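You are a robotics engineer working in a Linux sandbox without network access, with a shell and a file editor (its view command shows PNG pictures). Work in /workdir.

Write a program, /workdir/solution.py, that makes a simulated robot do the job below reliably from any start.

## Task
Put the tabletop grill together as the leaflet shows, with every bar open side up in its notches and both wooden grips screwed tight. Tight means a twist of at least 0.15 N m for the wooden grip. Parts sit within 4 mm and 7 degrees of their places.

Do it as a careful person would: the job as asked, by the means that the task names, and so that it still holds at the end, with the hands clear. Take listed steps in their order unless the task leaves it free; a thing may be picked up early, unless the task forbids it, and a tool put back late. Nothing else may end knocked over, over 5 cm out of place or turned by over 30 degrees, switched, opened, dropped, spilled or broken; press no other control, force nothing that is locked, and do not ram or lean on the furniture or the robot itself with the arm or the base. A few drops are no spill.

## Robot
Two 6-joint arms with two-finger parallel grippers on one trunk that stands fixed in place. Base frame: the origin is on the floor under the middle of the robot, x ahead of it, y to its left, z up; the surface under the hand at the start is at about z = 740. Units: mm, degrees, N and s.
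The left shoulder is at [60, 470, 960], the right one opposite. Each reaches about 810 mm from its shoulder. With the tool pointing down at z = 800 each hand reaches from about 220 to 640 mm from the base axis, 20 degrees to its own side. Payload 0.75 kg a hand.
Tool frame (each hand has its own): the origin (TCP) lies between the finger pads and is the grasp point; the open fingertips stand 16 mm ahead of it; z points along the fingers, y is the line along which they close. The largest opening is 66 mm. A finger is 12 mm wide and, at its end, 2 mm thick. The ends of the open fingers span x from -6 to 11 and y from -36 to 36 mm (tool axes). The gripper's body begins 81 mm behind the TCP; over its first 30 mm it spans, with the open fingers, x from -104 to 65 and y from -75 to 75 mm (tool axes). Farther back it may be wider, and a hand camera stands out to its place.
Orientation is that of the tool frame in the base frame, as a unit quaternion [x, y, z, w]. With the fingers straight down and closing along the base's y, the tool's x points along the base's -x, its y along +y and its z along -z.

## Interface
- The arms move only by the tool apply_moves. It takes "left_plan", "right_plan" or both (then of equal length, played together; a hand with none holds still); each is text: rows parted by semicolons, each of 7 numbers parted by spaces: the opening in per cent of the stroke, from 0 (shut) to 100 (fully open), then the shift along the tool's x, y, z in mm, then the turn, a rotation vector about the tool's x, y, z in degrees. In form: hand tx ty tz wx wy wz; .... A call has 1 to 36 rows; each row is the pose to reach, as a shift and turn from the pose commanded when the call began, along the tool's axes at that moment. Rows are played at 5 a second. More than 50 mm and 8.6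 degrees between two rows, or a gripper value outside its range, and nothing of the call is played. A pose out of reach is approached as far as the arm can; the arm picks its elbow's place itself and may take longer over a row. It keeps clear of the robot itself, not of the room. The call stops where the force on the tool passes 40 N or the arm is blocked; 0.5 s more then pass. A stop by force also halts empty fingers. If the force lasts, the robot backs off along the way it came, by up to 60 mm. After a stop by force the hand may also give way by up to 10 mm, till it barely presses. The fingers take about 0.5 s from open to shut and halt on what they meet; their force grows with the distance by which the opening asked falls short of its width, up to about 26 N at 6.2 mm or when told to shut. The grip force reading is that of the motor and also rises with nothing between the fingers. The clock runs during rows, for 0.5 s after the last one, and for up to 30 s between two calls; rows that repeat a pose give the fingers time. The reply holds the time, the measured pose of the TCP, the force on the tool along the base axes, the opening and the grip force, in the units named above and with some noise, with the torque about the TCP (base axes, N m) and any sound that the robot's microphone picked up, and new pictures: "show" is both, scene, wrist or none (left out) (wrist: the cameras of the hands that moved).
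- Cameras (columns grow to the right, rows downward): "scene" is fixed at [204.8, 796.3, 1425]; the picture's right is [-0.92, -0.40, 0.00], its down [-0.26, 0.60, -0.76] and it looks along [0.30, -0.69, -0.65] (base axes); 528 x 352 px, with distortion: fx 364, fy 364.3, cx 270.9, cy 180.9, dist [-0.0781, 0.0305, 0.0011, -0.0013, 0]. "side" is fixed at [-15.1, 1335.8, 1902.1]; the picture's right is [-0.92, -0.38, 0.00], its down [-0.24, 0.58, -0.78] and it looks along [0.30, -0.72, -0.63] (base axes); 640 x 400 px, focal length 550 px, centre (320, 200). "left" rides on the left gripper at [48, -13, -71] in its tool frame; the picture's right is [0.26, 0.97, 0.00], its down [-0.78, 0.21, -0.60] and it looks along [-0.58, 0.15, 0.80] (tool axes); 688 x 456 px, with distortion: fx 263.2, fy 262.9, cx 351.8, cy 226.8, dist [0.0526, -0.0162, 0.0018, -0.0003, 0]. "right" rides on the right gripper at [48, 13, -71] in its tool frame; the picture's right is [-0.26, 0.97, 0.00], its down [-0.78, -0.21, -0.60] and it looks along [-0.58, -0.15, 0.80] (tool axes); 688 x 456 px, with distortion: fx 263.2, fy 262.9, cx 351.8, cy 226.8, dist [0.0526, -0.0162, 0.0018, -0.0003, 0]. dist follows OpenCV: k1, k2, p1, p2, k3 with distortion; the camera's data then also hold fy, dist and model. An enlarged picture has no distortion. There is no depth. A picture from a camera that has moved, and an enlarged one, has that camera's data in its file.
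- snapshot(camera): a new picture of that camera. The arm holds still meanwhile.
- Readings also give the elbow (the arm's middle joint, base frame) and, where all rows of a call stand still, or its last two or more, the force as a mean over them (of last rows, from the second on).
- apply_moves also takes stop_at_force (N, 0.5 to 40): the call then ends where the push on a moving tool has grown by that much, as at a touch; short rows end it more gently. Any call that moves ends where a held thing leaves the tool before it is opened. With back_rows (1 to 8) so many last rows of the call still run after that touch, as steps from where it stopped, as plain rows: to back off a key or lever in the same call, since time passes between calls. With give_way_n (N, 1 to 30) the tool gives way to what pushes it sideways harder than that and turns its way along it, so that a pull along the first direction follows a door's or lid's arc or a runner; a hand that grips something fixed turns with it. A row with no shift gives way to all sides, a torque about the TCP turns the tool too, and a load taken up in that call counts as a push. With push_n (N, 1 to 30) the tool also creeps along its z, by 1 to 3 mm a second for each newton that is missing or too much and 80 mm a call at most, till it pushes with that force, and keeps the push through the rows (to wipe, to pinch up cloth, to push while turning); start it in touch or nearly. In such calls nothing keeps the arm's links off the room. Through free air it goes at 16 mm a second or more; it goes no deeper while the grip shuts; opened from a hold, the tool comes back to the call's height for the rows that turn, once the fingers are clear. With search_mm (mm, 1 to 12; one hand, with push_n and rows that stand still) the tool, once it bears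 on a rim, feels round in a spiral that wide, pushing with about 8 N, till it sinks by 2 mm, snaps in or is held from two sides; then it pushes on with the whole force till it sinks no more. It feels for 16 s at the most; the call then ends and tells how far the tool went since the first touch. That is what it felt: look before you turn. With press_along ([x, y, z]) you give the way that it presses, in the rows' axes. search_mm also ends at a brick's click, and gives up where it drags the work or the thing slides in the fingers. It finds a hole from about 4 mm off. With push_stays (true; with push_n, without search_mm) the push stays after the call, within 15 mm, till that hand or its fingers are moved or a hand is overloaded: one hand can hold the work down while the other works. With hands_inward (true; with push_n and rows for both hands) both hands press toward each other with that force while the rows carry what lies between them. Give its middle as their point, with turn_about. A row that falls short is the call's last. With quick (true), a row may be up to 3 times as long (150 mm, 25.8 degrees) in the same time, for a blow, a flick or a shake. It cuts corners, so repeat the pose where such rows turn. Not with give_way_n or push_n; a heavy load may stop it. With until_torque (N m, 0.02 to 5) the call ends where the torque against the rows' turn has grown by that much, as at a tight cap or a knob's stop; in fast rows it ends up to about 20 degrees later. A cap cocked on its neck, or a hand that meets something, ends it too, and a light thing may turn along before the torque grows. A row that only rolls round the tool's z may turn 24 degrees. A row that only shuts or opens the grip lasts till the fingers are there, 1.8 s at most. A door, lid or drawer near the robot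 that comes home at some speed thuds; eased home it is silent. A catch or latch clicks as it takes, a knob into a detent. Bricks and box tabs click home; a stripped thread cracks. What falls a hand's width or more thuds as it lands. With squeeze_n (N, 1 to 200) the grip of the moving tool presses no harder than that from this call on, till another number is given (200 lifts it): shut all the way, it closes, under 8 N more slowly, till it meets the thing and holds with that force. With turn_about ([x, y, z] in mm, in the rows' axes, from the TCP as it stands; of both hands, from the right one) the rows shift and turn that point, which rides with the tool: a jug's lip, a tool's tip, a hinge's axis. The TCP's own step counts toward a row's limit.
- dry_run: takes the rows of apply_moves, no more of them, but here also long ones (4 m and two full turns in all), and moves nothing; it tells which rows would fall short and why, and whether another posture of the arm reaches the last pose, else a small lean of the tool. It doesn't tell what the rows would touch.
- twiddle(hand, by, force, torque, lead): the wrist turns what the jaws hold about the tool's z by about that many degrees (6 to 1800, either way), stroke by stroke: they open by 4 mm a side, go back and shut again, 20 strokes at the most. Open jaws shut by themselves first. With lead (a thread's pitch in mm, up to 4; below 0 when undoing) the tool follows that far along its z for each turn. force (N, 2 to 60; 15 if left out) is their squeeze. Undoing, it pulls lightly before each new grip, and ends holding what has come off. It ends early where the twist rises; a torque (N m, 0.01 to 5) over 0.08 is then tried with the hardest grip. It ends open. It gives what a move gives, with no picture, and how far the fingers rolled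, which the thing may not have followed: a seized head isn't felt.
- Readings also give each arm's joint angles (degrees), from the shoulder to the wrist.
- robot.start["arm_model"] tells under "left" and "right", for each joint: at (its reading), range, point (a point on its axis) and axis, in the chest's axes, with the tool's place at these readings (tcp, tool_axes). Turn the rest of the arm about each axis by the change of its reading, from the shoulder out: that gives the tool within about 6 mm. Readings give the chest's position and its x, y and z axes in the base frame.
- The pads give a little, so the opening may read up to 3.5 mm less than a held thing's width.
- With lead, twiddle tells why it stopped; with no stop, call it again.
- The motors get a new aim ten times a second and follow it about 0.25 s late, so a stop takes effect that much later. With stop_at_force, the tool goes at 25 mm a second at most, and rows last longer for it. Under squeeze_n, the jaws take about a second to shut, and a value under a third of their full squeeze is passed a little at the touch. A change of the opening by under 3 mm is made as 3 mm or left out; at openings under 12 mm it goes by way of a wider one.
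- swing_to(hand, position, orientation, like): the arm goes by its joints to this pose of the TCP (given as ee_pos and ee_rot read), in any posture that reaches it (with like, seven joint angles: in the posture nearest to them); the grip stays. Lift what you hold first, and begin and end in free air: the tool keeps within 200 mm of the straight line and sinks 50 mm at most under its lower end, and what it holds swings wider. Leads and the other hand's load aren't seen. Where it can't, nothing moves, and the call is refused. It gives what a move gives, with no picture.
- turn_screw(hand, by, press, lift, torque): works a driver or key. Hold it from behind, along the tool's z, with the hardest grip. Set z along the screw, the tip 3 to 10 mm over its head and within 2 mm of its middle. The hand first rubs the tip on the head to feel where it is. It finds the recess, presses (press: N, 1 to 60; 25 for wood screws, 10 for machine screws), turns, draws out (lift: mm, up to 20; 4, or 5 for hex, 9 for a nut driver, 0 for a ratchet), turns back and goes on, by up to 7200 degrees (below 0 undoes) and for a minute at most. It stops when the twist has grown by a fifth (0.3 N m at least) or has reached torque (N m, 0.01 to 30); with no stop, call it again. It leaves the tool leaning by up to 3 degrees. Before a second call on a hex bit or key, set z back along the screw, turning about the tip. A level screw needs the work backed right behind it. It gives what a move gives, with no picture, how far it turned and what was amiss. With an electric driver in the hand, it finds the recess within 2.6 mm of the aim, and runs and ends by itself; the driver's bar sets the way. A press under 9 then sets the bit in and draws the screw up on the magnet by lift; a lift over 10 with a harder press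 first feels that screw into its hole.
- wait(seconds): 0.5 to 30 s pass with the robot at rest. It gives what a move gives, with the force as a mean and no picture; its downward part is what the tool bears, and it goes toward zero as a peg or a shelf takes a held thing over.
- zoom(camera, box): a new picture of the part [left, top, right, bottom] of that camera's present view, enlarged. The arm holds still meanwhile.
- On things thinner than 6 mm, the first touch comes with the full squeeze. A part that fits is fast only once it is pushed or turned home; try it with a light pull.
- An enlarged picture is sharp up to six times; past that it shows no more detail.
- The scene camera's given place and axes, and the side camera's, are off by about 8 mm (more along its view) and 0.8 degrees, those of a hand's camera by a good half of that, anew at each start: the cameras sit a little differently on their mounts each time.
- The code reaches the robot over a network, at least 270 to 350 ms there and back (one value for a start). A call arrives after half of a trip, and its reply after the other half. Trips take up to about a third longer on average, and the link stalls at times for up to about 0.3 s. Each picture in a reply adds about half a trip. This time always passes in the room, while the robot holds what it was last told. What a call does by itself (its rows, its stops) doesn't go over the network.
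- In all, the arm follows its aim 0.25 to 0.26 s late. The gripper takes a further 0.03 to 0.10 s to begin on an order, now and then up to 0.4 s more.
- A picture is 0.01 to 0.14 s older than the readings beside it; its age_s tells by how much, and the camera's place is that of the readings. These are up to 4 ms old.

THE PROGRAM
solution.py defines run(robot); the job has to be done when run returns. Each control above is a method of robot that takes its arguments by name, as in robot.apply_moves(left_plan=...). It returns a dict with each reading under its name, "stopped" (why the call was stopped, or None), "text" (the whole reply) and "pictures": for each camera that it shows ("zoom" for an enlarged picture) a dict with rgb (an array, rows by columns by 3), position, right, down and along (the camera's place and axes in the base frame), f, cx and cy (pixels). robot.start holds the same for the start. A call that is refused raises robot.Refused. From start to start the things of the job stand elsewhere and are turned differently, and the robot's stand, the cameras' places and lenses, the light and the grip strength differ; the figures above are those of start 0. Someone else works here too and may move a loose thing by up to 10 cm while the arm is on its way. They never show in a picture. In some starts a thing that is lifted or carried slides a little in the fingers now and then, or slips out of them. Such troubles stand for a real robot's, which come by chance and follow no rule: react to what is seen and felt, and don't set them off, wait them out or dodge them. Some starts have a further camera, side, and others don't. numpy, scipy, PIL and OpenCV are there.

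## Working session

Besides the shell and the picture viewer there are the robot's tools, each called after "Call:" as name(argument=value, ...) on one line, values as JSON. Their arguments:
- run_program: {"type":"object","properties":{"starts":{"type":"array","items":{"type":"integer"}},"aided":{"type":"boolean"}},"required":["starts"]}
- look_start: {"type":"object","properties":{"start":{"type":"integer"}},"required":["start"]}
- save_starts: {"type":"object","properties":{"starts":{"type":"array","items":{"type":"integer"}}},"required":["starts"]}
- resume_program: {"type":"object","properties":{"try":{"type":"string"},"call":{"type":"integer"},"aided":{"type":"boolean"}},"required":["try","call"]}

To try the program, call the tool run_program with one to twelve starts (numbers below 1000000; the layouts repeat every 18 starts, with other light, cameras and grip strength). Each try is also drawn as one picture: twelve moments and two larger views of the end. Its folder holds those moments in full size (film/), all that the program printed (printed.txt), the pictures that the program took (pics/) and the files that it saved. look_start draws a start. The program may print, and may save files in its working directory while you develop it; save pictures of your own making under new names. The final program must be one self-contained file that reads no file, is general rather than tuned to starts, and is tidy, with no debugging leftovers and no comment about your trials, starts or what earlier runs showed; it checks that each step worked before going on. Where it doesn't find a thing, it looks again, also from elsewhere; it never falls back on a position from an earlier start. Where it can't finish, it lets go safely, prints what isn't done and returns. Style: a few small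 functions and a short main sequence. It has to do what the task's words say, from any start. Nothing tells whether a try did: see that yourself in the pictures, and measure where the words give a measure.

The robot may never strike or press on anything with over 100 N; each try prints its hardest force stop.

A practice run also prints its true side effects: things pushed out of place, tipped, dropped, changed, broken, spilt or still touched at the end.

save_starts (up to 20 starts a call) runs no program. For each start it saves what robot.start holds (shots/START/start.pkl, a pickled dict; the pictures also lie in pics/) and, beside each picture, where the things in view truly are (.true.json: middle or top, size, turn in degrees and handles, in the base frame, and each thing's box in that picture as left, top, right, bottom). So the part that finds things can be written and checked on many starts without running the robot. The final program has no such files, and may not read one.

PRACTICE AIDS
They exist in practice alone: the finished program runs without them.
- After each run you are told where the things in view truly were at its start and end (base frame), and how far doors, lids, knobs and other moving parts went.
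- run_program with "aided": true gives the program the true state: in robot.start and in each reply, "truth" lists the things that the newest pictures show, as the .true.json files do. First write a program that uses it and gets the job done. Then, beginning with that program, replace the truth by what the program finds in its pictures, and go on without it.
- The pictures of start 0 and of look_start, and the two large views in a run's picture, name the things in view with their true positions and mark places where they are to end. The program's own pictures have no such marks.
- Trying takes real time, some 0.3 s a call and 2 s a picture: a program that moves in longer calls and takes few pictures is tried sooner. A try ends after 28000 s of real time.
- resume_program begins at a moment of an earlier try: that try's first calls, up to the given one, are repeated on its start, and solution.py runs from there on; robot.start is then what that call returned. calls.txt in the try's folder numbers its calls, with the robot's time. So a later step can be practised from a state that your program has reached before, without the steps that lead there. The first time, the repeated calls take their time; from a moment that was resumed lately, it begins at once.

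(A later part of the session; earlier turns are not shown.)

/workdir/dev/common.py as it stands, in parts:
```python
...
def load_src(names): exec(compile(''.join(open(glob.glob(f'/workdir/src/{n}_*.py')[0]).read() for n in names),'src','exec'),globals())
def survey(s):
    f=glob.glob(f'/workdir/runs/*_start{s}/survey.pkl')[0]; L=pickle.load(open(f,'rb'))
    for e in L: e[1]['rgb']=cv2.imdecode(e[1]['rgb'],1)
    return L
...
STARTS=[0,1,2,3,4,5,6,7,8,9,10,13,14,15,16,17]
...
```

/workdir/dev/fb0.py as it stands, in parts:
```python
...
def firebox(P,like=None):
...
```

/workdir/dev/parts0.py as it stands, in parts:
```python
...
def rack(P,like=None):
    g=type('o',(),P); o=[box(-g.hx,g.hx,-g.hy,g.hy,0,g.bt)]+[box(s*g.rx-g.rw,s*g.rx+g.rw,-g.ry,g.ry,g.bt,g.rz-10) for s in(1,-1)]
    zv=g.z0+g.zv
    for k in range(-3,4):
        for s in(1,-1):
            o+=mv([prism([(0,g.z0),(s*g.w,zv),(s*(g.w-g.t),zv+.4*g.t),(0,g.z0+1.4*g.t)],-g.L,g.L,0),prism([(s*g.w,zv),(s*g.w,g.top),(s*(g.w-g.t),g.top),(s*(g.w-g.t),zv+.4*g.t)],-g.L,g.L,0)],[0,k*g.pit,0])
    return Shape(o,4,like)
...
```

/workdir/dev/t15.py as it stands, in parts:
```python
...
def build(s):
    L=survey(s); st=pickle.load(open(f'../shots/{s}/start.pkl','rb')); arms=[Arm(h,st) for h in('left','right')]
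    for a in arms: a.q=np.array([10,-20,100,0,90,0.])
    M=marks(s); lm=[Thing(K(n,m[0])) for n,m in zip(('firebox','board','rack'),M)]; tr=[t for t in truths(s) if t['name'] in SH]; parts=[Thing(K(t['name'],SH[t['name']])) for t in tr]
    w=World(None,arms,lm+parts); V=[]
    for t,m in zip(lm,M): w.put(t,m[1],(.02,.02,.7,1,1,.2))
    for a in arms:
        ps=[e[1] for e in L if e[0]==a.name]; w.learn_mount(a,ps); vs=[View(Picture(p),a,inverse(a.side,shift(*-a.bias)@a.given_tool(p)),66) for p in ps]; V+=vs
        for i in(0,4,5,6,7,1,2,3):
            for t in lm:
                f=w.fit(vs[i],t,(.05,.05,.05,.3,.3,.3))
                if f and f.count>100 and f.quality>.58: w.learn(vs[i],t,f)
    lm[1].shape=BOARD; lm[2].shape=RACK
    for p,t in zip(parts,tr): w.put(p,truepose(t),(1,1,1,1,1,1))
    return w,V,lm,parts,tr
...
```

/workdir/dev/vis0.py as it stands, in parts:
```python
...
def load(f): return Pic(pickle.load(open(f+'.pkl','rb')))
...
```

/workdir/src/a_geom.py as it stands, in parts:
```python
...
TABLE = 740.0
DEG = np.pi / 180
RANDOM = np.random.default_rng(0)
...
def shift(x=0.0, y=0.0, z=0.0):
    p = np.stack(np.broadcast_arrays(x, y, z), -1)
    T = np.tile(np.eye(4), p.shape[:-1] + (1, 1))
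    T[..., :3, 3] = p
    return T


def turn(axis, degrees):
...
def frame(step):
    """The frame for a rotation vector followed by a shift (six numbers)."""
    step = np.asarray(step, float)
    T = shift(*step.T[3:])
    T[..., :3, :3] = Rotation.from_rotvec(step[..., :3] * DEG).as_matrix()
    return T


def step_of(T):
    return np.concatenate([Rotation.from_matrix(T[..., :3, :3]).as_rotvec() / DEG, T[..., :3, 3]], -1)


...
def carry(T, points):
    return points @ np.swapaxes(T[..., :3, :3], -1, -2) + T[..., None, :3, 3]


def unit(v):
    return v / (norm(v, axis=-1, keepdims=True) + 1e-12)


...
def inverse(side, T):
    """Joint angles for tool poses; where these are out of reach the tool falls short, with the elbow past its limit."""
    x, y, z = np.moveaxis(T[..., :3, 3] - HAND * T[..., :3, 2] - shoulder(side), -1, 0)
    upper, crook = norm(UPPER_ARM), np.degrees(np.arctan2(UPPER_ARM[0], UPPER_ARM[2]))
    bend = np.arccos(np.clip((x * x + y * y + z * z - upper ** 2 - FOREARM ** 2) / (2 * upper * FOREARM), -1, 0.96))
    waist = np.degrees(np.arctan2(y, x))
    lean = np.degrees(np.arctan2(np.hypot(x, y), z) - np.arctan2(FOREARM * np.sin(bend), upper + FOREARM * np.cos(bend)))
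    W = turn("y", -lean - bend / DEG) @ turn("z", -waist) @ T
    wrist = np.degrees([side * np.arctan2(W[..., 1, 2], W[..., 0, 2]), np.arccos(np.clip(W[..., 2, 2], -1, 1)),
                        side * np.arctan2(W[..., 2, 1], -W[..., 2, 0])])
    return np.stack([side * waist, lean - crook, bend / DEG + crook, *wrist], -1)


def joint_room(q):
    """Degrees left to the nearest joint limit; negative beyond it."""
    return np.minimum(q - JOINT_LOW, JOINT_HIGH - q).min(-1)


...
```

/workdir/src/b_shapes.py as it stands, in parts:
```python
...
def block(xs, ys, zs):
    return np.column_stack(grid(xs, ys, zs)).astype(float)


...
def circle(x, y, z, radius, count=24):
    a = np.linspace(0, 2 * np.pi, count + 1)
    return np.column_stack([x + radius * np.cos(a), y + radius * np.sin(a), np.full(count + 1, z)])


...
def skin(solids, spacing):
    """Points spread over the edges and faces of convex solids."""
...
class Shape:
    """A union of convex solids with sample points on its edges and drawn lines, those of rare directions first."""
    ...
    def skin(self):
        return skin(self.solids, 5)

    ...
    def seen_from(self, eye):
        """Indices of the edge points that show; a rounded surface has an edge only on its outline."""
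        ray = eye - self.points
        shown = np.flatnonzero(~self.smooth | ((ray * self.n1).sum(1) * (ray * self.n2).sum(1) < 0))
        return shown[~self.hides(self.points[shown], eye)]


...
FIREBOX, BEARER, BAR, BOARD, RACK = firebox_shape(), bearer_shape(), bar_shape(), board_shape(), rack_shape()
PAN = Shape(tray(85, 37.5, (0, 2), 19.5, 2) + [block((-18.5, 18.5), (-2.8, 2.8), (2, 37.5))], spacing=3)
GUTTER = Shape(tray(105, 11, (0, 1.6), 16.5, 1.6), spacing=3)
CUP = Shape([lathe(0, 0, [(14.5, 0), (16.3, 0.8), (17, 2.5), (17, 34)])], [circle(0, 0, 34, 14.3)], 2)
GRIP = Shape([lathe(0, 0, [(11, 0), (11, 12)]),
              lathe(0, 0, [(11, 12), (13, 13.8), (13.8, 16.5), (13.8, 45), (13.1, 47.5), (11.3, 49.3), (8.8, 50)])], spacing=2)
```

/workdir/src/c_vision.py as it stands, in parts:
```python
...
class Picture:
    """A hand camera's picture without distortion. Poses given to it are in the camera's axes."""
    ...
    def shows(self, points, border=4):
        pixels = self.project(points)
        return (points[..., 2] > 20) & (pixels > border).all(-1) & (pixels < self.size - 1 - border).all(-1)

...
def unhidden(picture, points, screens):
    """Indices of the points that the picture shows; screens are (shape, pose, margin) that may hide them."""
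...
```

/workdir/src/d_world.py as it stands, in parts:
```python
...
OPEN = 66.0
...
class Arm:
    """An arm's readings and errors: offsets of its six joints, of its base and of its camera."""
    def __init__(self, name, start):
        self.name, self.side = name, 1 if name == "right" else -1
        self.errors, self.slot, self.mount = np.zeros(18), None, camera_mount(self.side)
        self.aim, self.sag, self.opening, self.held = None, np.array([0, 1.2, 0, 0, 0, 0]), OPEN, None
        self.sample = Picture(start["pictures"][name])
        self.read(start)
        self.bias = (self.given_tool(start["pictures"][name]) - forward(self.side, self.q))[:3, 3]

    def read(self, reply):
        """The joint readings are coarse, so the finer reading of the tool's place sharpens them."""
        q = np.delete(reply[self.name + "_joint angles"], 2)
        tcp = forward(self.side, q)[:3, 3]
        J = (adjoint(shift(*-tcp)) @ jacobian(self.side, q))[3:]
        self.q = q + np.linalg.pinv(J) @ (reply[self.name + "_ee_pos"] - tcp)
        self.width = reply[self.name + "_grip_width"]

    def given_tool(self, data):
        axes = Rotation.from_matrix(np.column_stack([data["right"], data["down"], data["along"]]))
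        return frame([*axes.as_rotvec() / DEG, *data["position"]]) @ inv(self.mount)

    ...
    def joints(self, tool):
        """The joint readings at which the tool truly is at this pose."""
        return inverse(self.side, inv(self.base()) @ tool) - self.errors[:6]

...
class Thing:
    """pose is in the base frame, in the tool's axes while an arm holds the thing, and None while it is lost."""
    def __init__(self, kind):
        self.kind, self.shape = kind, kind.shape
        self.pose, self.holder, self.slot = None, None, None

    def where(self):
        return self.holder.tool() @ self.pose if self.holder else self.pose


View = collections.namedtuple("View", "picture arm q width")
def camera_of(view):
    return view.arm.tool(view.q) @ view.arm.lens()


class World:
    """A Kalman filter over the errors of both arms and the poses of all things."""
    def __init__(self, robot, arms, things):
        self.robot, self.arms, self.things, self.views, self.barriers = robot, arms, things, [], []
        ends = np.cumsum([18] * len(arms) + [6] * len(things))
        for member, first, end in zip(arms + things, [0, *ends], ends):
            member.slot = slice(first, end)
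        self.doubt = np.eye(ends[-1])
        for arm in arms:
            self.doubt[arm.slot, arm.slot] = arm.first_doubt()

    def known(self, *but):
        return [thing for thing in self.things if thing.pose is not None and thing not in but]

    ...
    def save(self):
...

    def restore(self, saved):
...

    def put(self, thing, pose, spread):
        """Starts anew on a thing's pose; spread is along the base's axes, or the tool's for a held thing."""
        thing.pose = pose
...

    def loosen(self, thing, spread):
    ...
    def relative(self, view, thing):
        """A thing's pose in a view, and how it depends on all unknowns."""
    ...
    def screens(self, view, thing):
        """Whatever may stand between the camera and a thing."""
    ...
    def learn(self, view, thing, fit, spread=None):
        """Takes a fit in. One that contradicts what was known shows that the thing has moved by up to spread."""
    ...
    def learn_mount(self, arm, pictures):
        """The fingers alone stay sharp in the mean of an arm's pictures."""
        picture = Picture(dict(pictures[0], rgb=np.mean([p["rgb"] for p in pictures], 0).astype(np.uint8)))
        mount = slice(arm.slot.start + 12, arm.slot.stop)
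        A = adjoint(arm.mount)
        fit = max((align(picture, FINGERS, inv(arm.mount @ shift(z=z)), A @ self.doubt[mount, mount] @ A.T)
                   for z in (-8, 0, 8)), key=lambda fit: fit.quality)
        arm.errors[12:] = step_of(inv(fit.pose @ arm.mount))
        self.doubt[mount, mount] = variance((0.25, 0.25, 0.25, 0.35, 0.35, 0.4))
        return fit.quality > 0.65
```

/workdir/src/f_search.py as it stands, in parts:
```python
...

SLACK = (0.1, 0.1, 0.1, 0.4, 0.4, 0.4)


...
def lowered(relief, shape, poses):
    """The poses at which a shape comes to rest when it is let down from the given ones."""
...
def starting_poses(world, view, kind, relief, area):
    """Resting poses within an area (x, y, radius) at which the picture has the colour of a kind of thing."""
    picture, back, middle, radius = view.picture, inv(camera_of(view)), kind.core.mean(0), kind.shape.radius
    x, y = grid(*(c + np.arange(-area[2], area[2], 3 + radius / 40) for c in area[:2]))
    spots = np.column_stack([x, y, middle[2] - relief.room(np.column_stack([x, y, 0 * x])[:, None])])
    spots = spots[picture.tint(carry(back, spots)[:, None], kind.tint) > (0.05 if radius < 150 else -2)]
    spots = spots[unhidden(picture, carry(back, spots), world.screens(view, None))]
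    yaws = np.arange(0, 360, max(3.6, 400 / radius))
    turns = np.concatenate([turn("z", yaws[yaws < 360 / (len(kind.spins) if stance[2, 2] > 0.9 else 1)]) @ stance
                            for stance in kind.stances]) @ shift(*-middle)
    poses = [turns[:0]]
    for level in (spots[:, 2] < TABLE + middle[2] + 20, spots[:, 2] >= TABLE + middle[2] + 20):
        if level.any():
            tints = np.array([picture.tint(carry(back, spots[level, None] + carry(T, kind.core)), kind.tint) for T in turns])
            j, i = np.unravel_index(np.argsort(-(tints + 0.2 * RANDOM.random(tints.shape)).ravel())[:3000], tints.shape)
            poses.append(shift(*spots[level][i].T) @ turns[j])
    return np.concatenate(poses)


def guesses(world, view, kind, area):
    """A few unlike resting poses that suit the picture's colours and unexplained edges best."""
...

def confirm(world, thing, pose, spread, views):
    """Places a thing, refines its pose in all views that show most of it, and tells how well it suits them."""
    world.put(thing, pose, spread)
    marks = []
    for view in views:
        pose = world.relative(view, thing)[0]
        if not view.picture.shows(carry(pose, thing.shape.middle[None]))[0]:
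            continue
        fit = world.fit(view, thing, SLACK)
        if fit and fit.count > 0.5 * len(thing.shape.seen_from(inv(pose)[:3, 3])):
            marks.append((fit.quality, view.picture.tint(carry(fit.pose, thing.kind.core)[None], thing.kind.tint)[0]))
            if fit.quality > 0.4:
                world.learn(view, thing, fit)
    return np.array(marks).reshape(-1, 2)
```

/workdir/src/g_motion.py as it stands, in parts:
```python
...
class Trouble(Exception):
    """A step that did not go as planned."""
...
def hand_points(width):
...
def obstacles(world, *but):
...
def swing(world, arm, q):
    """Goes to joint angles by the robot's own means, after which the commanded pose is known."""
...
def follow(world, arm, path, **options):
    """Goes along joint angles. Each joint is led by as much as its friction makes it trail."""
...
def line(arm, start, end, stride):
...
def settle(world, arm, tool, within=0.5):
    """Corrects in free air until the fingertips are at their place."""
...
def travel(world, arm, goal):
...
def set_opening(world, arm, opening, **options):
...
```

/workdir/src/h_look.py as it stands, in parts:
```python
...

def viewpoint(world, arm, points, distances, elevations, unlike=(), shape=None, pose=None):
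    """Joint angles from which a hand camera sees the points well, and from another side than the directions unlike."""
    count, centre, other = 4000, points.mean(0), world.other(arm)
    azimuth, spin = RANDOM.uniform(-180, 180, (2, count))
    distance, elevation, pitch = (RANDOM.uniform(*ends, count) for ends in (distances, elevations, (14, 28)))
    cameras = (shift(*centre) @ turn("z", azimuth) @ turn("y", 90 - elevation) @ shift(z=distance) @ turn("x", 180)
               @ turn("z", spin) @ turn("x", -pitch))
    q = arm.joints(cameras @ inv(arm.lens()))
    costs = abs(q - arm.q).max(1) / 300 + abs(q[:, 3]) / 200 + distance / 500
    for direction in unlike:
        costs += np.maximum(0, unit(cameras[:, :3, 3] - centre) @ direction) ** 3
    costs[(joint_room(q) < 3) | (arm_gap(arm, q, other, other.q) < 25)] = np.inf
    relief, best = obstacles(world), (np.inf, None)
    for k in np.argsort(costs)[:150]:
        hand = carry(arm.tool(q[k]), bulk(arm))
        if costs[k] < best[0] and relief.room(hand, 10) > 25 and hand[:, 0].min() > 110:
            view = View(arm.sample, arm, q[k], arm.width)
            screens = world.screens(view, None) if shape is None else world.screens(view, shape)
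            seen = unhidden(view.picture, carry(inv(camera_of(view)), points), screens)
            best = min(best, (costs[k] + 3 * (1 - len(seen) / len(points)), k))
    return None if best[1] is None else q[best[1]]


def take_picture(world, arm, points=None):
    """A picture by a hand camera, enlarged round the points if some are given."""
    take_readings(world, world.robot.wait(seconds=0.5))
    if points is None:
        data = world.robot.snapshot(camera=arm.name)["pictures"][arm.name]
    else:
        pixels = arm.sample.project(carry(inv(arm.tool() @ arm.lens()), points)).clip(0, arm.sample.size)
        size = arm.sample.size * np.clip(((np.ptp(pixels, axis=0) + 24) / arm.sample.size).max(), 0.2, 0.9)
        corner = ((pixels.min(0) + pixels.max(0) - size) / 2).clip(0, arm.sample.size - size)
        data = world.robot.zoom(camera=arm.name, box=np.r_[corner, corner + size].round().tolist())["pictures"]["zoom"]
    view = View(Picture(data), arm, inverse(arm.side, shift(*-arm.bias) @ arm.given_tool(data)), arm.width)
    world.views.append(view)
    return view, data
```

```bash
cd /workdir; cat > src/e_parts.py <<'EOF'
# ---------------------------------------------------------------- the parts and their places

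Kind = collections.namedtuple("Kind", "name shape tint core least stances spins grasps seats", defaults=[(), ()])
Grasp = collections.namedtuple("Grasp", "tool opening width cost")

GREY, RED, YELLOW = np.array([-6, 0, 6, 2.3]), np.array([3, -3, 0, -1.9]), np.array([-4, 8, -4, -0.6])
ONE_WAY, BOTH_WAYS, ALL_ROUND = turn("z", [0]), turn("z", [0, 180]), turn("z", np.arange(0, 360, 15))
RACK_SEATS, HOLDER_SEATS = shift(0, np.arange(-90, 91, 30), 14.5), shift(0, [56, 94], 8)


def loaded(carrier, part, seats):
    return Shape(carrier.solids + [carry(seat, solid) for seat in seats for solid in part.solids], spacing=6)


def pinches(offsets, ys, z, opening, width, cost=0):
    """Grasps across a long part with the fingertips at height z; the hand may lean along the part."""
    return [Grasp(shift(x, y, z) @ turn("y", 180 + lean) @ shift(-4, 0, -16), opening, width,
                  cost + (lean / 25) ** 2 + 1.5 * (x / max(offsets)) ** 2)
            for x in offsets for y in ys for lean in range(-40, 41, 8)]


def round_grasps(z, depth, leans, opening, width):
    """Grasps across a round part's axis at height z, with the fingertips depth beyond that point."""
    return [Grasp(shift(z=z) @ turn("y", 180 + lean) @ shift(-abs(lean) / 45 * (abs(lean) < 91) * 0 - 2 * (lean != 0), 0, depth - 16), opening, width, 0)
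            for lean in leans]


def along(half, y, z):
    return block(np.linspace(-half, half, 8), y, [z])


BOX = Kind("firebox", FIREBOX, GREY, along(100, (-30, 65), 60), 0.5, ONE_WAY, ONE_WAY)
PARTS_BOARD = Kind("parts board", loaded(BOARD, BEARER, HOLDER_SEATS), GREY, along(110, (56, 94), 26), 0.55, ONE_WAY, ONE_WAY)
BAR_RACK = Kind("bar rack", loaded(RACK, BAR, RACK_SEATS), GREY, along(70, (-60, 60), 24), 0.55, ONE_WAY, BOTH_WAYS)
COAL_PAN = Kind("coal pan", PAN, GREY, along(72, (-25, 25), 10), 0.52, ONE_WAY, BOTH_WAYS,
                pinches((-8, 0, 8), [0], 20, 22, 5.6), shift([0], 17.5, 50))
GREASE_CUP = Kind("grease cup", CUP, RED, block((-9, 9), (-9, 9), (8, 26)), 0.25, turn("y", [0, 90]), ALL_ROUND,
                  round_grasps(26, 6, (0, 12, -12, 24, -24, 36, -36), 46, 34) + round_grasps(17, 6, (45, -45, 90, -90), 46, 34),
                  shift([0], -78.5, 17))
GREASE_GUTTER = Kind("grease gutter", GUTTER, GREY, along(95, [0], 8), 0.55, turn("x", [0, 90]), BOTH_WAYS,
                     pinches((-40, -20, 0, 20, 40), (-10.2, 10.2), 6, 11, 1.6), shift([0], -70, 78.3))
NOTCHED_BEARER = Kind("bearer", BEARER, GREY, along(115, [0], 18), 0.42, turn("x", [0, 90]), BOTH_WAYS,
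                      pinches((-30, -15, 0, 15, 30), [0], 14, 18, 4), shift(0, [67.5, -32.5], 72))
GRILL_BAR = Kind("bar", BAR, GREY, along(80, [0], 9), 0.55, turn("x", [0, 61, 90, 180]), BOTH_WAYS,
                 pinches((-30, -15, 0, 15, 30), [0], 8.5, 24, 16) + pinches((-20, 0, 20), (-7.35, 7.35), 10, 11, 1.3, 3),
                 shift(np.arange(-90, 91, 30), 17.5, 100) @ turn("z", 90))
WOODEN_GRIP = Kind("wooden grip", GRIP, YELLOW, circle(0, 0, 4, 9, 8)[1:], 0.42, turn("y", [0, 90]), ALL_ROUND,
                   round_grasps(43, 6, [0], 38, 27.6) + round_grasps(36, 7, (25, -25, 40, -40, 50, -50, 65, -65, 90, -90), 38, 27.6),
                   shift([-168, 168], 0, 17))
LEAFLET_ORDER = (COAL_PAN, GREASE_CUP, GREASE_GUTTER, NOTCHED_BEARER, GRILL_BAR, WOODEN_GRIP)


EOF
sed -i 's/shift(-abs(lean) \/ 45 \* (abs(lean) < 91) \* 0 - 2 \* (lean != 0), 0, depth - 16)/shift(-3 * (lean != 0), 0, depth - 16)/' src/e_parts.py
python3 - <<'EOF'
p='/workdir/src/f_search.py'; s=open(p).read()
i=s.index("def confirm("); s=s[:i]+'''def confirm(world, thing, pose, spread, views):
    """Places a thing and refines its pose in the views that show much of it; returns the evidence for it."""
    world.put(thing, pose, spread)
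    marks = []
    for view in views:
        pose = world.relative(view, thing)[0]
        fit = norm(pose[:3, 3]) < FAR and view.picture.shows(carry(pose, thing.kind.core)).any() and world.fit(view, thing, SLACK)
        if fit and fit.count > 0.35 * len(thing.shape.seen_from(inv(pose)[:3, 3])):
            marks.append((fit.count, fit.quality, view.picture.tint(carry(fit.pose, thing.kind.core)[None], thing.kind.tint)[0]))
            if fit.quality > 0.8 * thing.kind.least:
                world.learn(view, thing, fit)
    count, quality, tint = np.reshape(marks, (-1, 3)).T
    if not marks or tint.mean() < 0 or count @ (quality - thing.kind.least) < 0 or overlaps(world, thing):
        return 0
    return count @ (quality - 0.8 * thing.kind.least)


def overlaps(world, thing):
    """Whether a thing would take the room of another of its own sort, part or board."""
    points = carry(thing.pose, thing.shape.skin[::10])
    for other in world.known(thing):
        own = carry(inv(other.where()), points)
        if bool(other.kind.grasps) == bool(thing.kind.grasps) and ((own > other.shape.low) & (own < other.shape.high)).all(1).mean() > 0.15:
            return True
    return False


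def hunt(world, thing, trials, views):
    """Settles on the best of the trials, each a pose, its spread and the view to begin with. True if one suits."""
    thing.pose = None
    before = world.save()
    best = (0, before)
    for pose, spread, first in trials:
        evidence = confirm(world, thing, pose, spread, [first] + [view for view in views if view is not first])
        if evidence > best[0]:
            best = (evidence, world.save())
        world.restore(before)
    world.restore(best[1])
    return thing.pose is not None


def trials_in(world, views, kind, area):
    spread = ANYHOW if kind.grasps else (0.02, 0.02, 5, 20, 20, 0.05)
    return [(pose, spread, view) for view in views for _, pose in guesses(world, view, kind, area)]


def observe(world, view):
    """Refines the known things that a view shows, and returns those that it bears out."""
    matched = []
    for thing in world.known():
        fit = norm(world.relative(view, thing)[0][:3, 3]) < FAR and world.fit(view, thing, SLACK)
        if fit and fit.count > 25 and fit.quality > thing.kind.least:
            world.learn(view, thing, fit, (2, 2, 2, 3, 3, 2) if thing.kind.grasps else (0, 0, 1, 3, 3, 0))
            matched.append(thing)
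    return matched


'''
s=s.replace("SLACK = (0.1, 0.1, 0.1, 0.4, 0.4, 0.4)\n","FAR = 650\nSLACK, SEATED, ANYHOW = (0.1, 0.1, 0.1, 0.4, 0.4, 0.4), (1.5, 1.5, 1, 2, 2, 1), (6, 6, 4, 6, 6, 4)\n")
open(p,'w').write(s)
p='/workdir/src/h_look.py'; s=open(p).read()
s=s.replace("unlike=(), shape=None, pose=None):","unlike=(), thing=None):").replace('''            screens = world.screens(view, None) if shape is None else world.screens(view, shape)
            seen = unhidden(view.picture, carry(inv(camera_of(view)), points), screens)
''','''            seen = unhidden(view.picture, carry(inv(camera_of(view)), points), world.screens(view, thing))
''')
s=s.replace('''    view = View(Picture(data), arm, inverse(arm.side, shift(*-arm.bias) @ arm.given_tool(data)), arm.width)
    world.views.append(view)
    return view, data
''','''    return View(Picture(data), arm, inverse(arm.side, shift(*-arm.bias) @ arm.given_tool(data)), arm.width)


def sight(view, point):
    return unit(camera_of(view)[:3, 3] - point)


def patch(x, y, radius):
    return np.concatenate([circle(x, y, TABLE + 30, r, 8)[1:] for r in (radius / 2, radius)])


def look_over(world, arm, area, earlier, enlarge=True):
    """A view of an area (x, y, radius) of the table, from another side than the earlier views."""
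    points = patch(*area)
    unlike = [sight(view, points.mean(0)) for view in earlier]
    q = viewpoint(world, arm, points, (1.2 * area[2] + 130, 1.6 * area[2] + 240), (45, 85), unlike)
    if q is None:
        return []
    travel(world, arm, q)
    return [take_picture(world, arm, points if enlarge else None)]


def free_seats(world, kind):
    """Places made for a kind of part, on the boards or in the grill."""
    boards = [(world.box, kind.seats), (world.rack, RACK_SEATS if kind is GRILL_BAR else ()),
              (world.board, HOLDER_SEATS if kind is NOTCHED_BEARER else ())]
    seats = [board.pose @ seat for board, seats in boards if board.pose is not None for seat in seats]
    return [seat for seat in seats if not any(is_at(thing, seat, 10) for thing in world.known() if thing.kind is kind)]


def is_at(thing, place, within):
    """Whether a thing sits within so many millimetres, and twice as many degrees, of a place."""
    if thing.pose is None or thing.holder:
        return False
    step = step_of(inv(place @ shift(*thing.shape.middle)) @ thing.pose @ thing.kind.spins @ shift(*thing.shape.middle))
    ends = step[:, :3] * np.maximum(0.5, np.array([0, 1, 1]) * thing.shape.high[0] * DEG) * (1, 1, len(thing.kind.spins) < 3)
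    return bool(((norm(step[:, 3:], axis=1) < within) & (norm(ends, axis=1) < within) & (abs(step[:, 2]) < 20)).any())


def search(world, things, views, area):
    """Tries to find lost parts in the views, first in their seats and then anywhere in an area."""
    for anywhere in (False, True):
        failed = []
        for thing in things:
            if thing.pose is None and not any(kind is thing.kind for kind in failed):
                trials = (trials_in(world, views[-1:], thing.kind, area) if anywhere
                          else [(seat, SEATED, views[-1]) for seat in free_seats(world, thing.kind)])
                if not hunt(world, thing, trials, views):
                    failed.append(thing.kind)


def find(world, things, places):
    """Looks for lost parts round the given places, each from two sides, and then all over the table."""
    everywhere = [(x, y, 170) for x in (340, 560) for y in range(-500, 501, 200)]
    everywhere.sort(key=lambda area: min(np.hypot(area[0] - x, area[1] - y) for x, y, _ in places))
    for area in places + everywhere:
        arm, views = world.arms[int(area[1] < 0)], []
        for _ in range(2):
            if all(thing.pose is not None for thing in things):
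                return
            for view in look_over(world, arm, area, views):
                views.append(view)
                observe(world, view)
                search(world, things, views, (*area[:2], area[2] + 60))


def survey(world):
    """Learns how the cameras sit and finds the firebox, the boards and the parts."""
    world.barriers = [block((150, 999), (-800, 800), (TABLE, 860)), block((620, 999), (-800, 800), (TABLE, 1010))]
    for arm in world.arms:
        swing(world, arm, HOME)
    views, boards = [], (world.box, world.board, world.rack)
    for attempt in range(3):
        for arm in world.arms:
            own = [view for view in views if view.arm is arm]
            for y in (0, 380, 0, 330):
                own += look_over(world, arm, (480, -y * arm.side, 170), own[-2::-2], enlarge=False)
            views = [view for view in views if view.arm is not arm] + own
            if world.box.pose is None:
                world.learn_mount(arm, [view.picture for view in own])
        for board in boards:
            if board.pose is None:
                hunt(world, board, trials_in(world, views, board.kind, (480, 0, 560)), views)
        if all(board.pose is not None for board in boards):
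            break
    world.board.shape, world.rack.shape = BOARD, RACK
    if world.box.pose is None:
        raise Trouble("the firebox is not to be seen")
    world.barriers = leaflet_room(world.box)
    parts = world.things[3:]
    for thing in parts:
        hunt(world, thing, [(seat, SEATED, views[0]) for seat in free_seats(world, thing.kind)[len(thing.kind.seats):]], views)
    find(world, parts, [(*board.pose[:2, 3], 180) for board in world.known()[1:3]])


def leaflet_room(box):
    """Steps that enclose the leaflet, which leans back behind the firebox."""
    x, y = carry(box.pose, FIREBOX.corners)[:, 0].max() + 55, box.pose[1, 3]
    return [block((x + 30 * k, 999), (y - 250, y + 250), (TABLE, TABLE + 52 * (k + 1))) for k in range(5)]
''')
open(p,'w').write(s)
p='/workdir/src/d_world.py'; s=open(p).read()
s=s.replace("self.robot, self.arms, self.things, self.views, self.barriers = robot, arms, things, [], []","self.robot, self.arms, self.things, self.barriers = robot, arms, things, []\n        self.box, self.board, self.rack = things[:3]")
s=s.replace('''        picture = Picture(dict(pictures[0], rgb=np.mean([p["rgb"] for p in pictures], 0).astype(np.uint8)))
''','''        picture = copy.copy(pictures[0])
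        picture.log, picture.fields = np.log(np.mean([np.exp(p.log) for p in pictures], 0)), {}
''')
s=s.replace("        self.sample = Picture(start[\"pictures\"][name])\n","        self.sample = Picture(start[\"pictures\"][name])\n")
open(p,'w').write(s)
EOF
sed -i 's/w.learn_mount(a,ps)/w.learn_mount(a,[Picture(p) for p in ps])/' dev/t15.py
cat > src/i_plan.py <<'EOF'
# ---------------------------------------------------------------- planning grasps

RELAY_COST = 9
Step = collections.namedtuple("Step", "cost arm grasp target")


def as_grasped(kind, pose):
    """The pose that grasps go by: a round part's spin is free, and the fingers roll a bar up from its side."""
    lean = np.degrees(np.arctan2(pose[2, 1], pose[2, 2]))
    if kind.spins is ALL_ROUND and pose[2, 2] < 0.95:
        return pose @ turn("z", np.degrees(np.arctan2(pose[2, 1], pose[2, 0])))
    if kind is GRILL_BAR and 46 < abs(lean) < 110:
        wall = shift(0, 7.35 * np.sign(lean), 13.5)
        return pose @ wall @ turn("x", 46 * np.sign(lean) - lean) @ inv(wall)
    return pose


def tool_costs(arm, tools, opening, relief):
    """How awkward each tool pose is; infinite where it is out of reach or the hand has no room."""
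    costs = np.full(tools.shape[:-2], np.inf)
    able = tools[..., 2, 2] < -0.6
    room = np.minimum(joint_room(arm.joints(tools[able])), joint_room(arm.joints(shift(z=30) @ tools[able])) + 3)
    costs[able] = np.where(room > 0, 8 / (abs(room) + 2) + 6 * (1 + tools[able][:, 2, 2]) + 6 * tools[able][:, 2, 1] ** 2, np.inf)
    places = np.argwhere(costs < np.inf)
    for some in np.array_split(places, 1 + len(places) // 500):
        hands = carry(tools[tuple(some.T)], hand_points(opening))
        costs[tuple(some.T)] += np.where(relief.room(hands, 1) < 1.5, np.inf, (relief.room(hands, 3) < 1.5) * 2.0 + (relief.room(hands, 8) < 3))
    return costs


def best_tools(arm, kind, poses, grasp, relief):
    """For each pose of a part, the least awkward tool pose for a grasp, and its cost."""
    tools = poses[:, None] @ kind.spins @ grasp.tool
    costs = tool_costs(arm, tools, grasp.opening, relief)
    costs += abs(arm.joints(tools)[..., 5]) / 300
    return tools[np.arange(len(poses)), costs.argmin(1)], costs.min(1)


def table_outline(world):
    """The table is known to be there between the boards."""
    return ConvexHull(np.concatenate([carry(board.pose, board.shape.corners) for board in world.known() if not board.kind.grasps])[:, :2]).equations


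def relay_places(world, thing, relief):
    """Free places where a part can be set down to be taken anew."""
    kind, places = thing.kind, [s for s in free_seats(world, thing.kind) if thing.kind in (GRILL_BAR, NOTCHED_BEARER)]
    if kind.spins is ALL_ROUND or kind is COAL_PAN or kind is GREASE_GUTTER:
        count = 3000
        x, y, yaw = (RANDOM.uniform(*ends, count) for ends in ((250, 650), (-520, 520), (0, 360)))
        stances = kind.stances[RANDOM.integers(2, size=count) * (kind.spins is ALL_ROUND)]
        poses = lowered(relief, kind.shape, shift(x, y) @ turn("z", yaw) @ stances)
        points, outline = carry(poses, kind.shape.skin[::1 + len(kind.shape.skin) // 60]), table_outline(world)
        floor = points[..., 2].min(1)
        points[..., 2] = floor[:, None]
        level = (relief.room(points, 10) > -1) & (relief.room(points.reshape(-1, 1, 3)).reshape(count, -1).max(1) < 1)
        inside = (points[..., :2] @ outline[:, :2].T + outline[:, 2]).max((1, 2)) < -10
        places += list(poses[level & inside & (floor < TABLE + 20)][:150])
    return np.array(places).reshape(-1, 4, 4)


def route(world, thing, goal):
    """The first step of the cheapest way to bring a part to its goal, with up to two relays."""
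    kind, relief = thing.kind, obstacles(world, thing)
    ways = [(arm, grasp) for arm in world.arms for grasp in kind.grasps]
    if thing.holder:
        ways.append((thing.holder, thing.grasp._replace(tool=inv(thing.pose))))

    def costs_at(poses):
        return np.array([best_tools(arm, kind, poses, grasp, relief)[1] for arm, grasp in ways])

    own = np.array([grasp.cost for _, grasp in ways])
    at_goal = costs_at(goal[None])[:, 0]
    if kind is WOODEN_GRIP:
        at_goal += [0 if grasp.tool[2, 2] < -0.99 else np.inf for _, grasp in ways]
    if thing.holder:
        begin = np.r_[np.full(len(ways) - 1, np.inf), 0]
    else:
        begin = costs_at(as_grasped(kind, thing.pose)[None])[:, 0] + own
    onward, targets = at_goal, np.array([goal] * len(ways))
    places = relay_places(world, thing, relief) if (begin + at_goal).min() > RELAY_COST + 3 else []
    if len(places):
        at_places = costs_at(places)
        for _ in range(2):
            by_relay = at_places + (at_places + (own + onward)[:, None]).min(0) + RELAY_COST
            onward = np.minimum(at_goal, by_relay.min(1))
        targets[onward < at_goal] = places[by_relay.argmin(1)][onward < at_goal]
    best = (begin + onward).argmin()
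    return Step((begin + onward)[best], *ways[best], targets[best])


EOF
cat > src/j_skills.py <<'EOF'
# ---------------------------------------------------------------- picking and placing

HOVER = shift(z=-75)


def recheck(world, thing, view):
    """Makes sure of a part in a view; where it is not as expected, searches round there."""
    if thing not in observe(world, view):
        place = thing.pose
        thing.pose = None
        area = (*place[:2, 3], 130)
        if not hunt(world, thing, [(place, ANYHOW, view)] + trials_in(world, [view], thing.kind, area), [view]):
            find(world, [thing], [area])
        return False
    return True


def pick(world, thing, arm, grasp):
    def aim():
        tools, costs = best_tools(arm, thing.kind, as_grasped(thing.kind, thing.pose)[None], grasp, obstacles(world, thing))
        if costs[0] == np.inf:
            raise Trouble("no room for the grasp")
        return tools[0]

    arm.opening = OPEN
    for _ in range(4):
        travel(world, arm, arm.joints(aim() @ HOVER))
        world.loosen(thing, (1, 1, 1, 2, 2, 1))
        if not recheck(world, thing, take_picture(world, arm)):
            raise Trouble("the part was not where it had been")
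        tool = aim()
        gap = step_of(inv(arm.tool()) @ tool @ HOVER)
        if norm(gap[:3]) < 8 and norm(gap[3:]) < 15:
            break
    arm.opening = grasp.opening
    near = tool @ shift(z=-grasp_depth(thing, tool) - 4)
    arm.sag = arm.sag + 0.7 * follow(world, arm, line(arm, arm.tool(), near, 12))
    settle(world, arm, near, 0.8)
    follow(world, arm, line(arm, near, tool, 4))
    set_opening(world, arm, 0, squeeze_n=15 if thing.kind is GREASE_CUP else 200)
    if not -4 < arm.width - grasp.width < 2.5 or arm.width < 0.3 * grasp.width:
        missed = arm.width
        let_go(world, arm, grasp.opening)
        world.loosen(thing, ANYHOW)
        raise Trouble(f"the fingers shut to {missed} mm")
    held = inv(arm.tool()) @ tool @ inv(grasp.tool)
    centred = frame(step_of(held @ grasp.tool) * (0, 1, 0, 1, 0, 1)) @ inv(grasp.tool)
    thing.holder, thing.grasp, arm.held = arm, grasp, thing
    world.put(thing, centred, (0.7, 1, 0.7, 1, 0.4, 1))


def grasp_depth(thing, tool):
    """How far the fingertips reach down past the part's top."""
    own = carry(inv(tool) @ thing.pose, thing.shape.skin)
    return 16 - own[norm(own[:, :2], axis=1) < 25, 2].min()


def let_go(world, arm, opening):
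    """Opens the fingers and draws them back."""
    thing, arm.held = arm.held, None
    if thing:
        pose, thing.holder = thing.where(), None
        world.put(thing, pose, (2, 2, 1.5, 2, 2, 3))
    set_opening(world, arm, opening)
    start = arm.tool()
    follow(world, arm, line(arm, start, start @ shift(z=-30), 6))
    arm.opening = OPEN
    follow(world, arm, line(arm, arm.tool(), start @ HOVER, 15))


def watch(world, thing, place):
    """Measures how a part sits in the fingers, by the hand's own camera and by the other's."""
    arm, other = thing.holder, world.other(thing.holder)
    world.loosen(thing, (0.3, 4, 0.3, 3, 0.1, 3))
    own = take_picture(world, arm)
    observe(world, own)
    points = carry(thing.where(), thing.shape.skin[::1 + len(thing.shape.skin) // 40])
    unlike = [unit(thing.where()[:3, 0] * sign) for sign in (1, -1)] if thing.kind.spins is BOTH_WAYS else []
    for _ in range(2):
        q = viewpoint(world, other, points, (220, 480), (25, 60), unlike, thing)
        if q is None:
            break
        travel(world, other, q)
        view = take_picture(world, other, np.concatenate([points + d for d in ((30, 30, -20), (-30, -30, -20), (30, -30, 0), (-30, 30, 0))]))
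        if thing in observe(world, view):
            return
        unlike.append(sight(view, points.mean(0)))


def put_down(world, thing, target):
    arm, kind, relief = thing.holder, thing.kind, obstacles(world)
    tools, _ = best_tools(arm, kind, target[None], thing.grasp._replace(tool=inv(thing.pose)), relief)
    place = inv(world.box.pose) @ tools[0] @ thing.pose
    above = shift(z=5 - relief.room(carry(target, kind.shape.skin), 5))

    def tool_for(lift):
        return lift @ world.box.pose @ place @ inv(thing.pose)

    travel(world, arm, arm.joints(tool_for(above)))
    watch(world, thing, target)
    settle(world, arm, tool_for(above))
    follow(world, arm, line(arm, tool_for(above), tool_for(shift(z=-1.5)), 3))
    let_go(world, arm, thing.grasp.opening)
    recheck(world, thing, take_picture(world, arm))


def install(world, kind, seat):
    """Brings one part of a kind to a seat in the grill; True once it is seen to sit there."""
    for _ in range(8):
        things = [thing for thing in world.known() if thing.kind is kind]
        if any(is_at(thing, world.box.pose @ seat, 2.5) for thing in things):
            return True
        loose = [thing for thing in things if not thing.done]
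        try:
            step, thing = min(((route(world, thing, world.box.pose @ seat), thing) for thing in loose[:1]), key=lambda pair: pair[0].cost)
            if step.cost == np.inf:
                raise Trouble("out of reach")
            pick(world, thing, step.arm, step.grasp)
            put_down(world, thing, route(world, thing, world.box.pose @ seat).target)
            thing.done = is_at(thing, world.box.pose @ seat, 2.5)
        except Trouble as trouble:
            print("trouble", trouble)
    return False


EOF
cat > src/z_main.py <<'EOF'
def run(robot):
    arms = [Arm(name, robot.start) for name in ("left", "right")]
    kinds = [BOX, PARTS_BOARD, BAR_RACK] + [kind for kind in LEAFLET_ORDER for _ in kind.seats]
    world = World(robot, arms, [Thing(kind) for kind in kinds])
    survey(world)
    for kind in LEAFLET_ORDER[:5]:
        for seat in kind.seats:
            print(kind.name, install(world, kind, seat))
EOF
sed -i 's/        self.pose, self.holder, self.slot = None, None, None/        self.pose, self.holder, self.grasp, self.slot, self.done = None, None, None, None, False/' src/d_world.py
cd dev; cat > t22.py <<'EOF'
# offline: board hunts with uncalibrated arms
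exec(open("t15.py").read().split("\nif __name__")[0]); load_src('efghij')
for s in STARTS[int(sys.argv[1])::2]:
    L=survey.__wrapped__(s) if 0 else dsurvey(s); st=pickle.load(open(f'../shots/{s}/start.pkl','rb')); arms=[Arm(h,st) for h in('left','right')]
    for a in arms: a.q=HOME.copy()
    kinds = [BOX, PARTS_BOARD, BAR_RACK] + [kind for kind in LEAFLET_ORDER for _ in kind.seats]
    w=World(None,arms,[Thing(k) for k in kinds]); V=[]; M=marks(s); t0=time.time(); o=[]
    for a in arms:
        ps=[e[1] for e in L if e[0]==a.name]; vs=[View(Picture(p),a,inverse(a.side,shift(*-a.bias)@a.given_tool(p)),66) for p in [ps[i] for i in(0,4,2,5)]]; V+=vs; o.append(w.learn_mount(a,[v.picture for v in vs]))
    for b,m in zip(w.things[:3],M):
        hunt(w,b,trials_in(w,V,b.kind,(480,0,560)),V)
    o+=[None if b.pose is None else step_of(inv(m[1])@b.pose)[2:5].round(0) for b,m in zip(w.things[:3],M)]
    w.board.shape,w.rack.shape=BOARD,RACK; t1=time.time()
    for thing in w.things[3:]:
        hunt(w, thing, [(seat, SEATED, V[0]) for seat in free_seats(w, thing.kind)[len(thing.kind.seats):]], V)
    print(s,*o,collections.Counter(t.kind.name for t in w.known()[3:]).most_common(),round(t1-t0),round(time.time()-t1),flush=True)
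EOF
sed -i 's/^def survey(s):/def dsurvey(s):/' common.py; sed -i 's/L=survey(s)/L=dsurvey(s)/' t15.py t12.py; sed -i 's/L=survey.__wrapped__(s) if 0 else dsurvey(s)/L=dsurvey(s)/' t22.py
export OMP_NUM_THREADS=1 OPENBLAS_NUM_THREADS=1; (timeout 560 python3 t22.py 0 & timeout 560 python3 t22.py 1; wait) 2>&1 | tail -30
```

```text
0 True True [ 0. -2.  0.] None [179.   3.  -3.] [('bar', 6)] 47 1
1 True True [-0. -1. -5.] None [180.  -6.   1.] [('bar', 6)] 48 2
2 True True [ 0. -1. -1.] [-0. -3.  1.] [ 0. -2.  4.] [('bar', 7), ('bearer', 2)] 45 2
3 True True [-0. -0.  4.] None [-179.    2.  -27.] [('bar', 5)] 47 1
4 True True [ 0. -3.  0.] [ 0. -3.  1.] [-180.   -4.    3.] [('bar', 7), ('bearer', 2)] 44 2
5 True True [ 0. -0. -3.] [ 0. -2.  0.] [180.  -1.   2.] [('bar', 7), ('bearer', 2)] 46 2
6 True True [ 0. -1.  2.] None [-0. -0.  4.] [('bar', 6)] 48 2
7 True True [1. 3. 1.] [ 0. -4. -1.] [-0. -3. -2.] [('bar', 7), ('bearer', 2)] 45 2
8 True True [0. 0. 1.] [ 0.  2. -1.] [-180.    0.   -2.] [('bar', 7), ('bearer', 2)] 48 2
9 True True [-0. -2.  1.] None [0. 1. 2.] [('bar', 5)] 49 2
10 True True [ 0. -2.  1.] [0. 3. 2.] [179.   1.   1.] [('bar', 7), ('bearer', 2)] 45 1
13 True True [-0. -2.  1.] None [0. 1. 2.] [('bar', 6)] 50 2
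14 True True [ 1.  3. -3.] None [-179.   -8.   -1.] [('bar', 6)] 47 2
15 True True [-0.  1.  5.] [-0.  4. -2.] [-180.    4.   -1.] [('bar', 6), ('bearer', 2)] 46 2
16 True True [-0.  3.  4.] None [-180.    3.   -4.] [('bar', 6)] 47 2
17 True True [ 1.  1. -4.] None [-0. -6.  0.] [('bar', 6)] 48 1
```

```bash
cd /workdir; python3 - <<'EOF'
p='/workdir/src/f_search.py'; s=open(p).read()
s=s.replace('''    spots = spots[picture.tint(carry(back, spots)[:, None], kind.tint) > (0.05 if radius < 150 else -2)]
''','''    probes = [[0, 0, 0]] if radius < 150 else circle(0, 0, 0, 20, 6)
    spots = spots[picture.tint(carry(back, spots[:, None] + probes), kind.tint) > (0.05 if radius < 150 else -0.3)]
''')
open(p,'w').write(s)
EOF
cd dev; cat > t23.py <<'EOF'
exec(open("t22.py").read().split("for s in STARTS")[0])
for s in map(int,sys.argv[1:]):
    L=dsurvey(s); st=pickle.load(open(f'../shots/{s}/start.pkl','rb')); arms=[Arm(h,st) for h in('left','right')]
    for a in arms: a.q=HOME.copy()
    w=World(None,arms,[Thing(k) for k in [BOX, PARTS_BOARD, BAR_RACK]]); V=[]; M=marks(s)
    for a in arms:
        ps=[e[1] for e in L if e[0]==a.name]; vs=[View(Picture(p),a,inverse(a.side,shift(*-a.bias)@a.given_tool(p)),66) for p in [ps[i] for i in(0,4,2,5)]]; V+=vs; w.learn_mount(a,[v.picture for v in vs])
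    for b,m in zip(w.things[:3],M):
        t0=time.time(); T=trials_in(w,V,b.kind,(480,0,560)); print(b.kind.name,round(time.time()-t0,1)); S=w.save()
        if b is not w.box:
          for pose,sp,v in T+[(m[1],T[0][1],V[0])]:
            g=step_of(inv(m[1])@pose)[2:5]
            if norm(g[1:])>120: continue
            e=confirm(w,b,pose,sp,[v]+[u for u in V if u is not v]); print('  ',[u is v for u in V].index(True),g.round(),step_of(inv(m[1])@b.pose)[2:5].round(),round(e),overlaps(w,b),[(f.count,round(float(f.quality),2)) for f in (w.fit(u,b,SLACK) for u in V) if f and f.count>100]); w.restore(S)
        t0=time.time(); hunt(w,b,T,V); print('  hunt',round(time.time()-t0,1))
EOF
python3 t23.py 0 3
```

```text
firebox 6.0
  hunt 5.3
parts board 7.6
   0 [-0.  0.  0.] [-0.  0. -2.] 711 False [(434, 0.63), (463, 0.75), (565, 0.72), (488, 0.71), (483, 0.73), (554, 0.66), (497, 0.75)]
  hunt 2.3
bar rack 6.6
   1 [179.   3.   0.] [179.   4.  -3.] 1039 False [(1777, 0.78), (126, 0.68), (1669, 0.7), (1125, 0.64), (877, 0.67)]
   1 [179.   2. -29.] [179.   4.  -3.] 1034 False [(1777, 0.78), (128, 0.68), (1669, 0.7), (1128, 0.65), (878, 0.68)]
   1 [180.   3.  29.] [179.   3.  -1.] 829 False [(1776, 0.73), (125, 0.69), (1665, 0.67), (1134, 0.67), (874, 0.68)]
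   3 [179.   5.   0.] [179.   3.  -2.] 923 False [(1776, 0.74), (126, 0.68), (1670, 0.68), (1130, 0.65), (876, 0.68)]
   3 [179.   5.  29.] [179.   3.  -2.] 893 False [(1776, 0.75), (124, 0.68), (1671, 0.68), (1131, 0.66), (877, 0.68)]
   3 [179.   5. -28.] [179.   4.  -2.] 946 False [(1776, 0.74), (125, 0.68), (1670, 0.67), (1125, 0.66), (875, 0.69)]
   4 [178.   2.   5.] [178.   3.  -0.] 643 False [(1827, 0.61), (129, 0.78), (1773, 0.61), (1132, 0.66), (868, 0.65)]
   4 [179.   3.  32.] [179.   3.  -1.] 769 False [(1775, 0.7), (126, 0.69), (1720, 0.66), (1130, 0.67), (875, 0.68)]
   4 [-177.    4.    9.] [179.   4.  -2.] 1040 False [(1777, 0.78), (125, 0.68), (1669, 0.7), (1126, 0.64), (877, 0.68)]
   0 [-0.  0.  0.] [-2.  4. -0.] 649 False [(1827, 0.62), (128, 0.83), (1773, 0.62), (1124, 0.67), (867, 0.64)]
  hunt 5.0
firebox 6.3
  hunt 5.0
parts board 7.7
   0 [-0.  0.  0.] [0. 6. 1.] 488 False [(444, 0.67), (542, 0.72), (523, 0.7), (518, 0.68), (499, 0.61), (381, 0.64), (473, 0.6)]
  hunt 1.8
bar rack 6.3
   3 [-180.    3.    1.] [-179.    1.    3.] 801 False [(1723, 0.71), (1784, 0.63), (1367, 0.62), (1014, 0.53)]
   3 [-180.    3.  -28.] [-179.    2.  -27.] 835 False [(1769, 0.71), (157, 0.47), (1781, 0.64), (1411, 0.58), (1152, 0.45)]
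   3 [178.  -5.  -0.] [-179.    1.    3.] 777 False [(1723, 0.7), (1783, 0.63), (1368, 0.63), (1013, 0.53)]
   4 [-180.    2.  -30.] [-180.    2.  -27.] 789 False [(1768, 0.71), (155, 0.45), (1781, 0.63), (1411, 0.6), (1148, 0.44)]
   4 [180.   3.   2.] [-180.    2.    2.] 625 False [(1722, 0.68), (1783, 0.62), (1362, 0.61), (1015, 0.52)]
   4 [-178.    3.  -15.] [180.   3.   1.] 394 False [(1722, 0.62), (1782, 0.6), (1324, 0.6), (1023, 0.51)]
   5 [-180.    6.  -25.] [-180.    2.  -27.] 786 False [(1768, 0.71), (157, 0.46), (1781, 0.63), (1411, 0.6), (1148, 0.45)]
   5 [-177.    6.  -32.] [180.   3.  -1.] 0 False [(1725, 0.53), (1783, 0.48), (1321, 0.63), (999, 0.51)]
   5 [-180.    5.  -12.] [180.   3.   1.] 0 False [(1725, 0.58), (1782, 0.56), (1322, 0.61), (1027, 0.51)]
   0 [-0.  0.  0.] [0. 2. 3.] 683 False [(1722, 0.68), (1783, 0.62), (1364, 0.62), (1015, 0.51)]
  hunt 5.6
```

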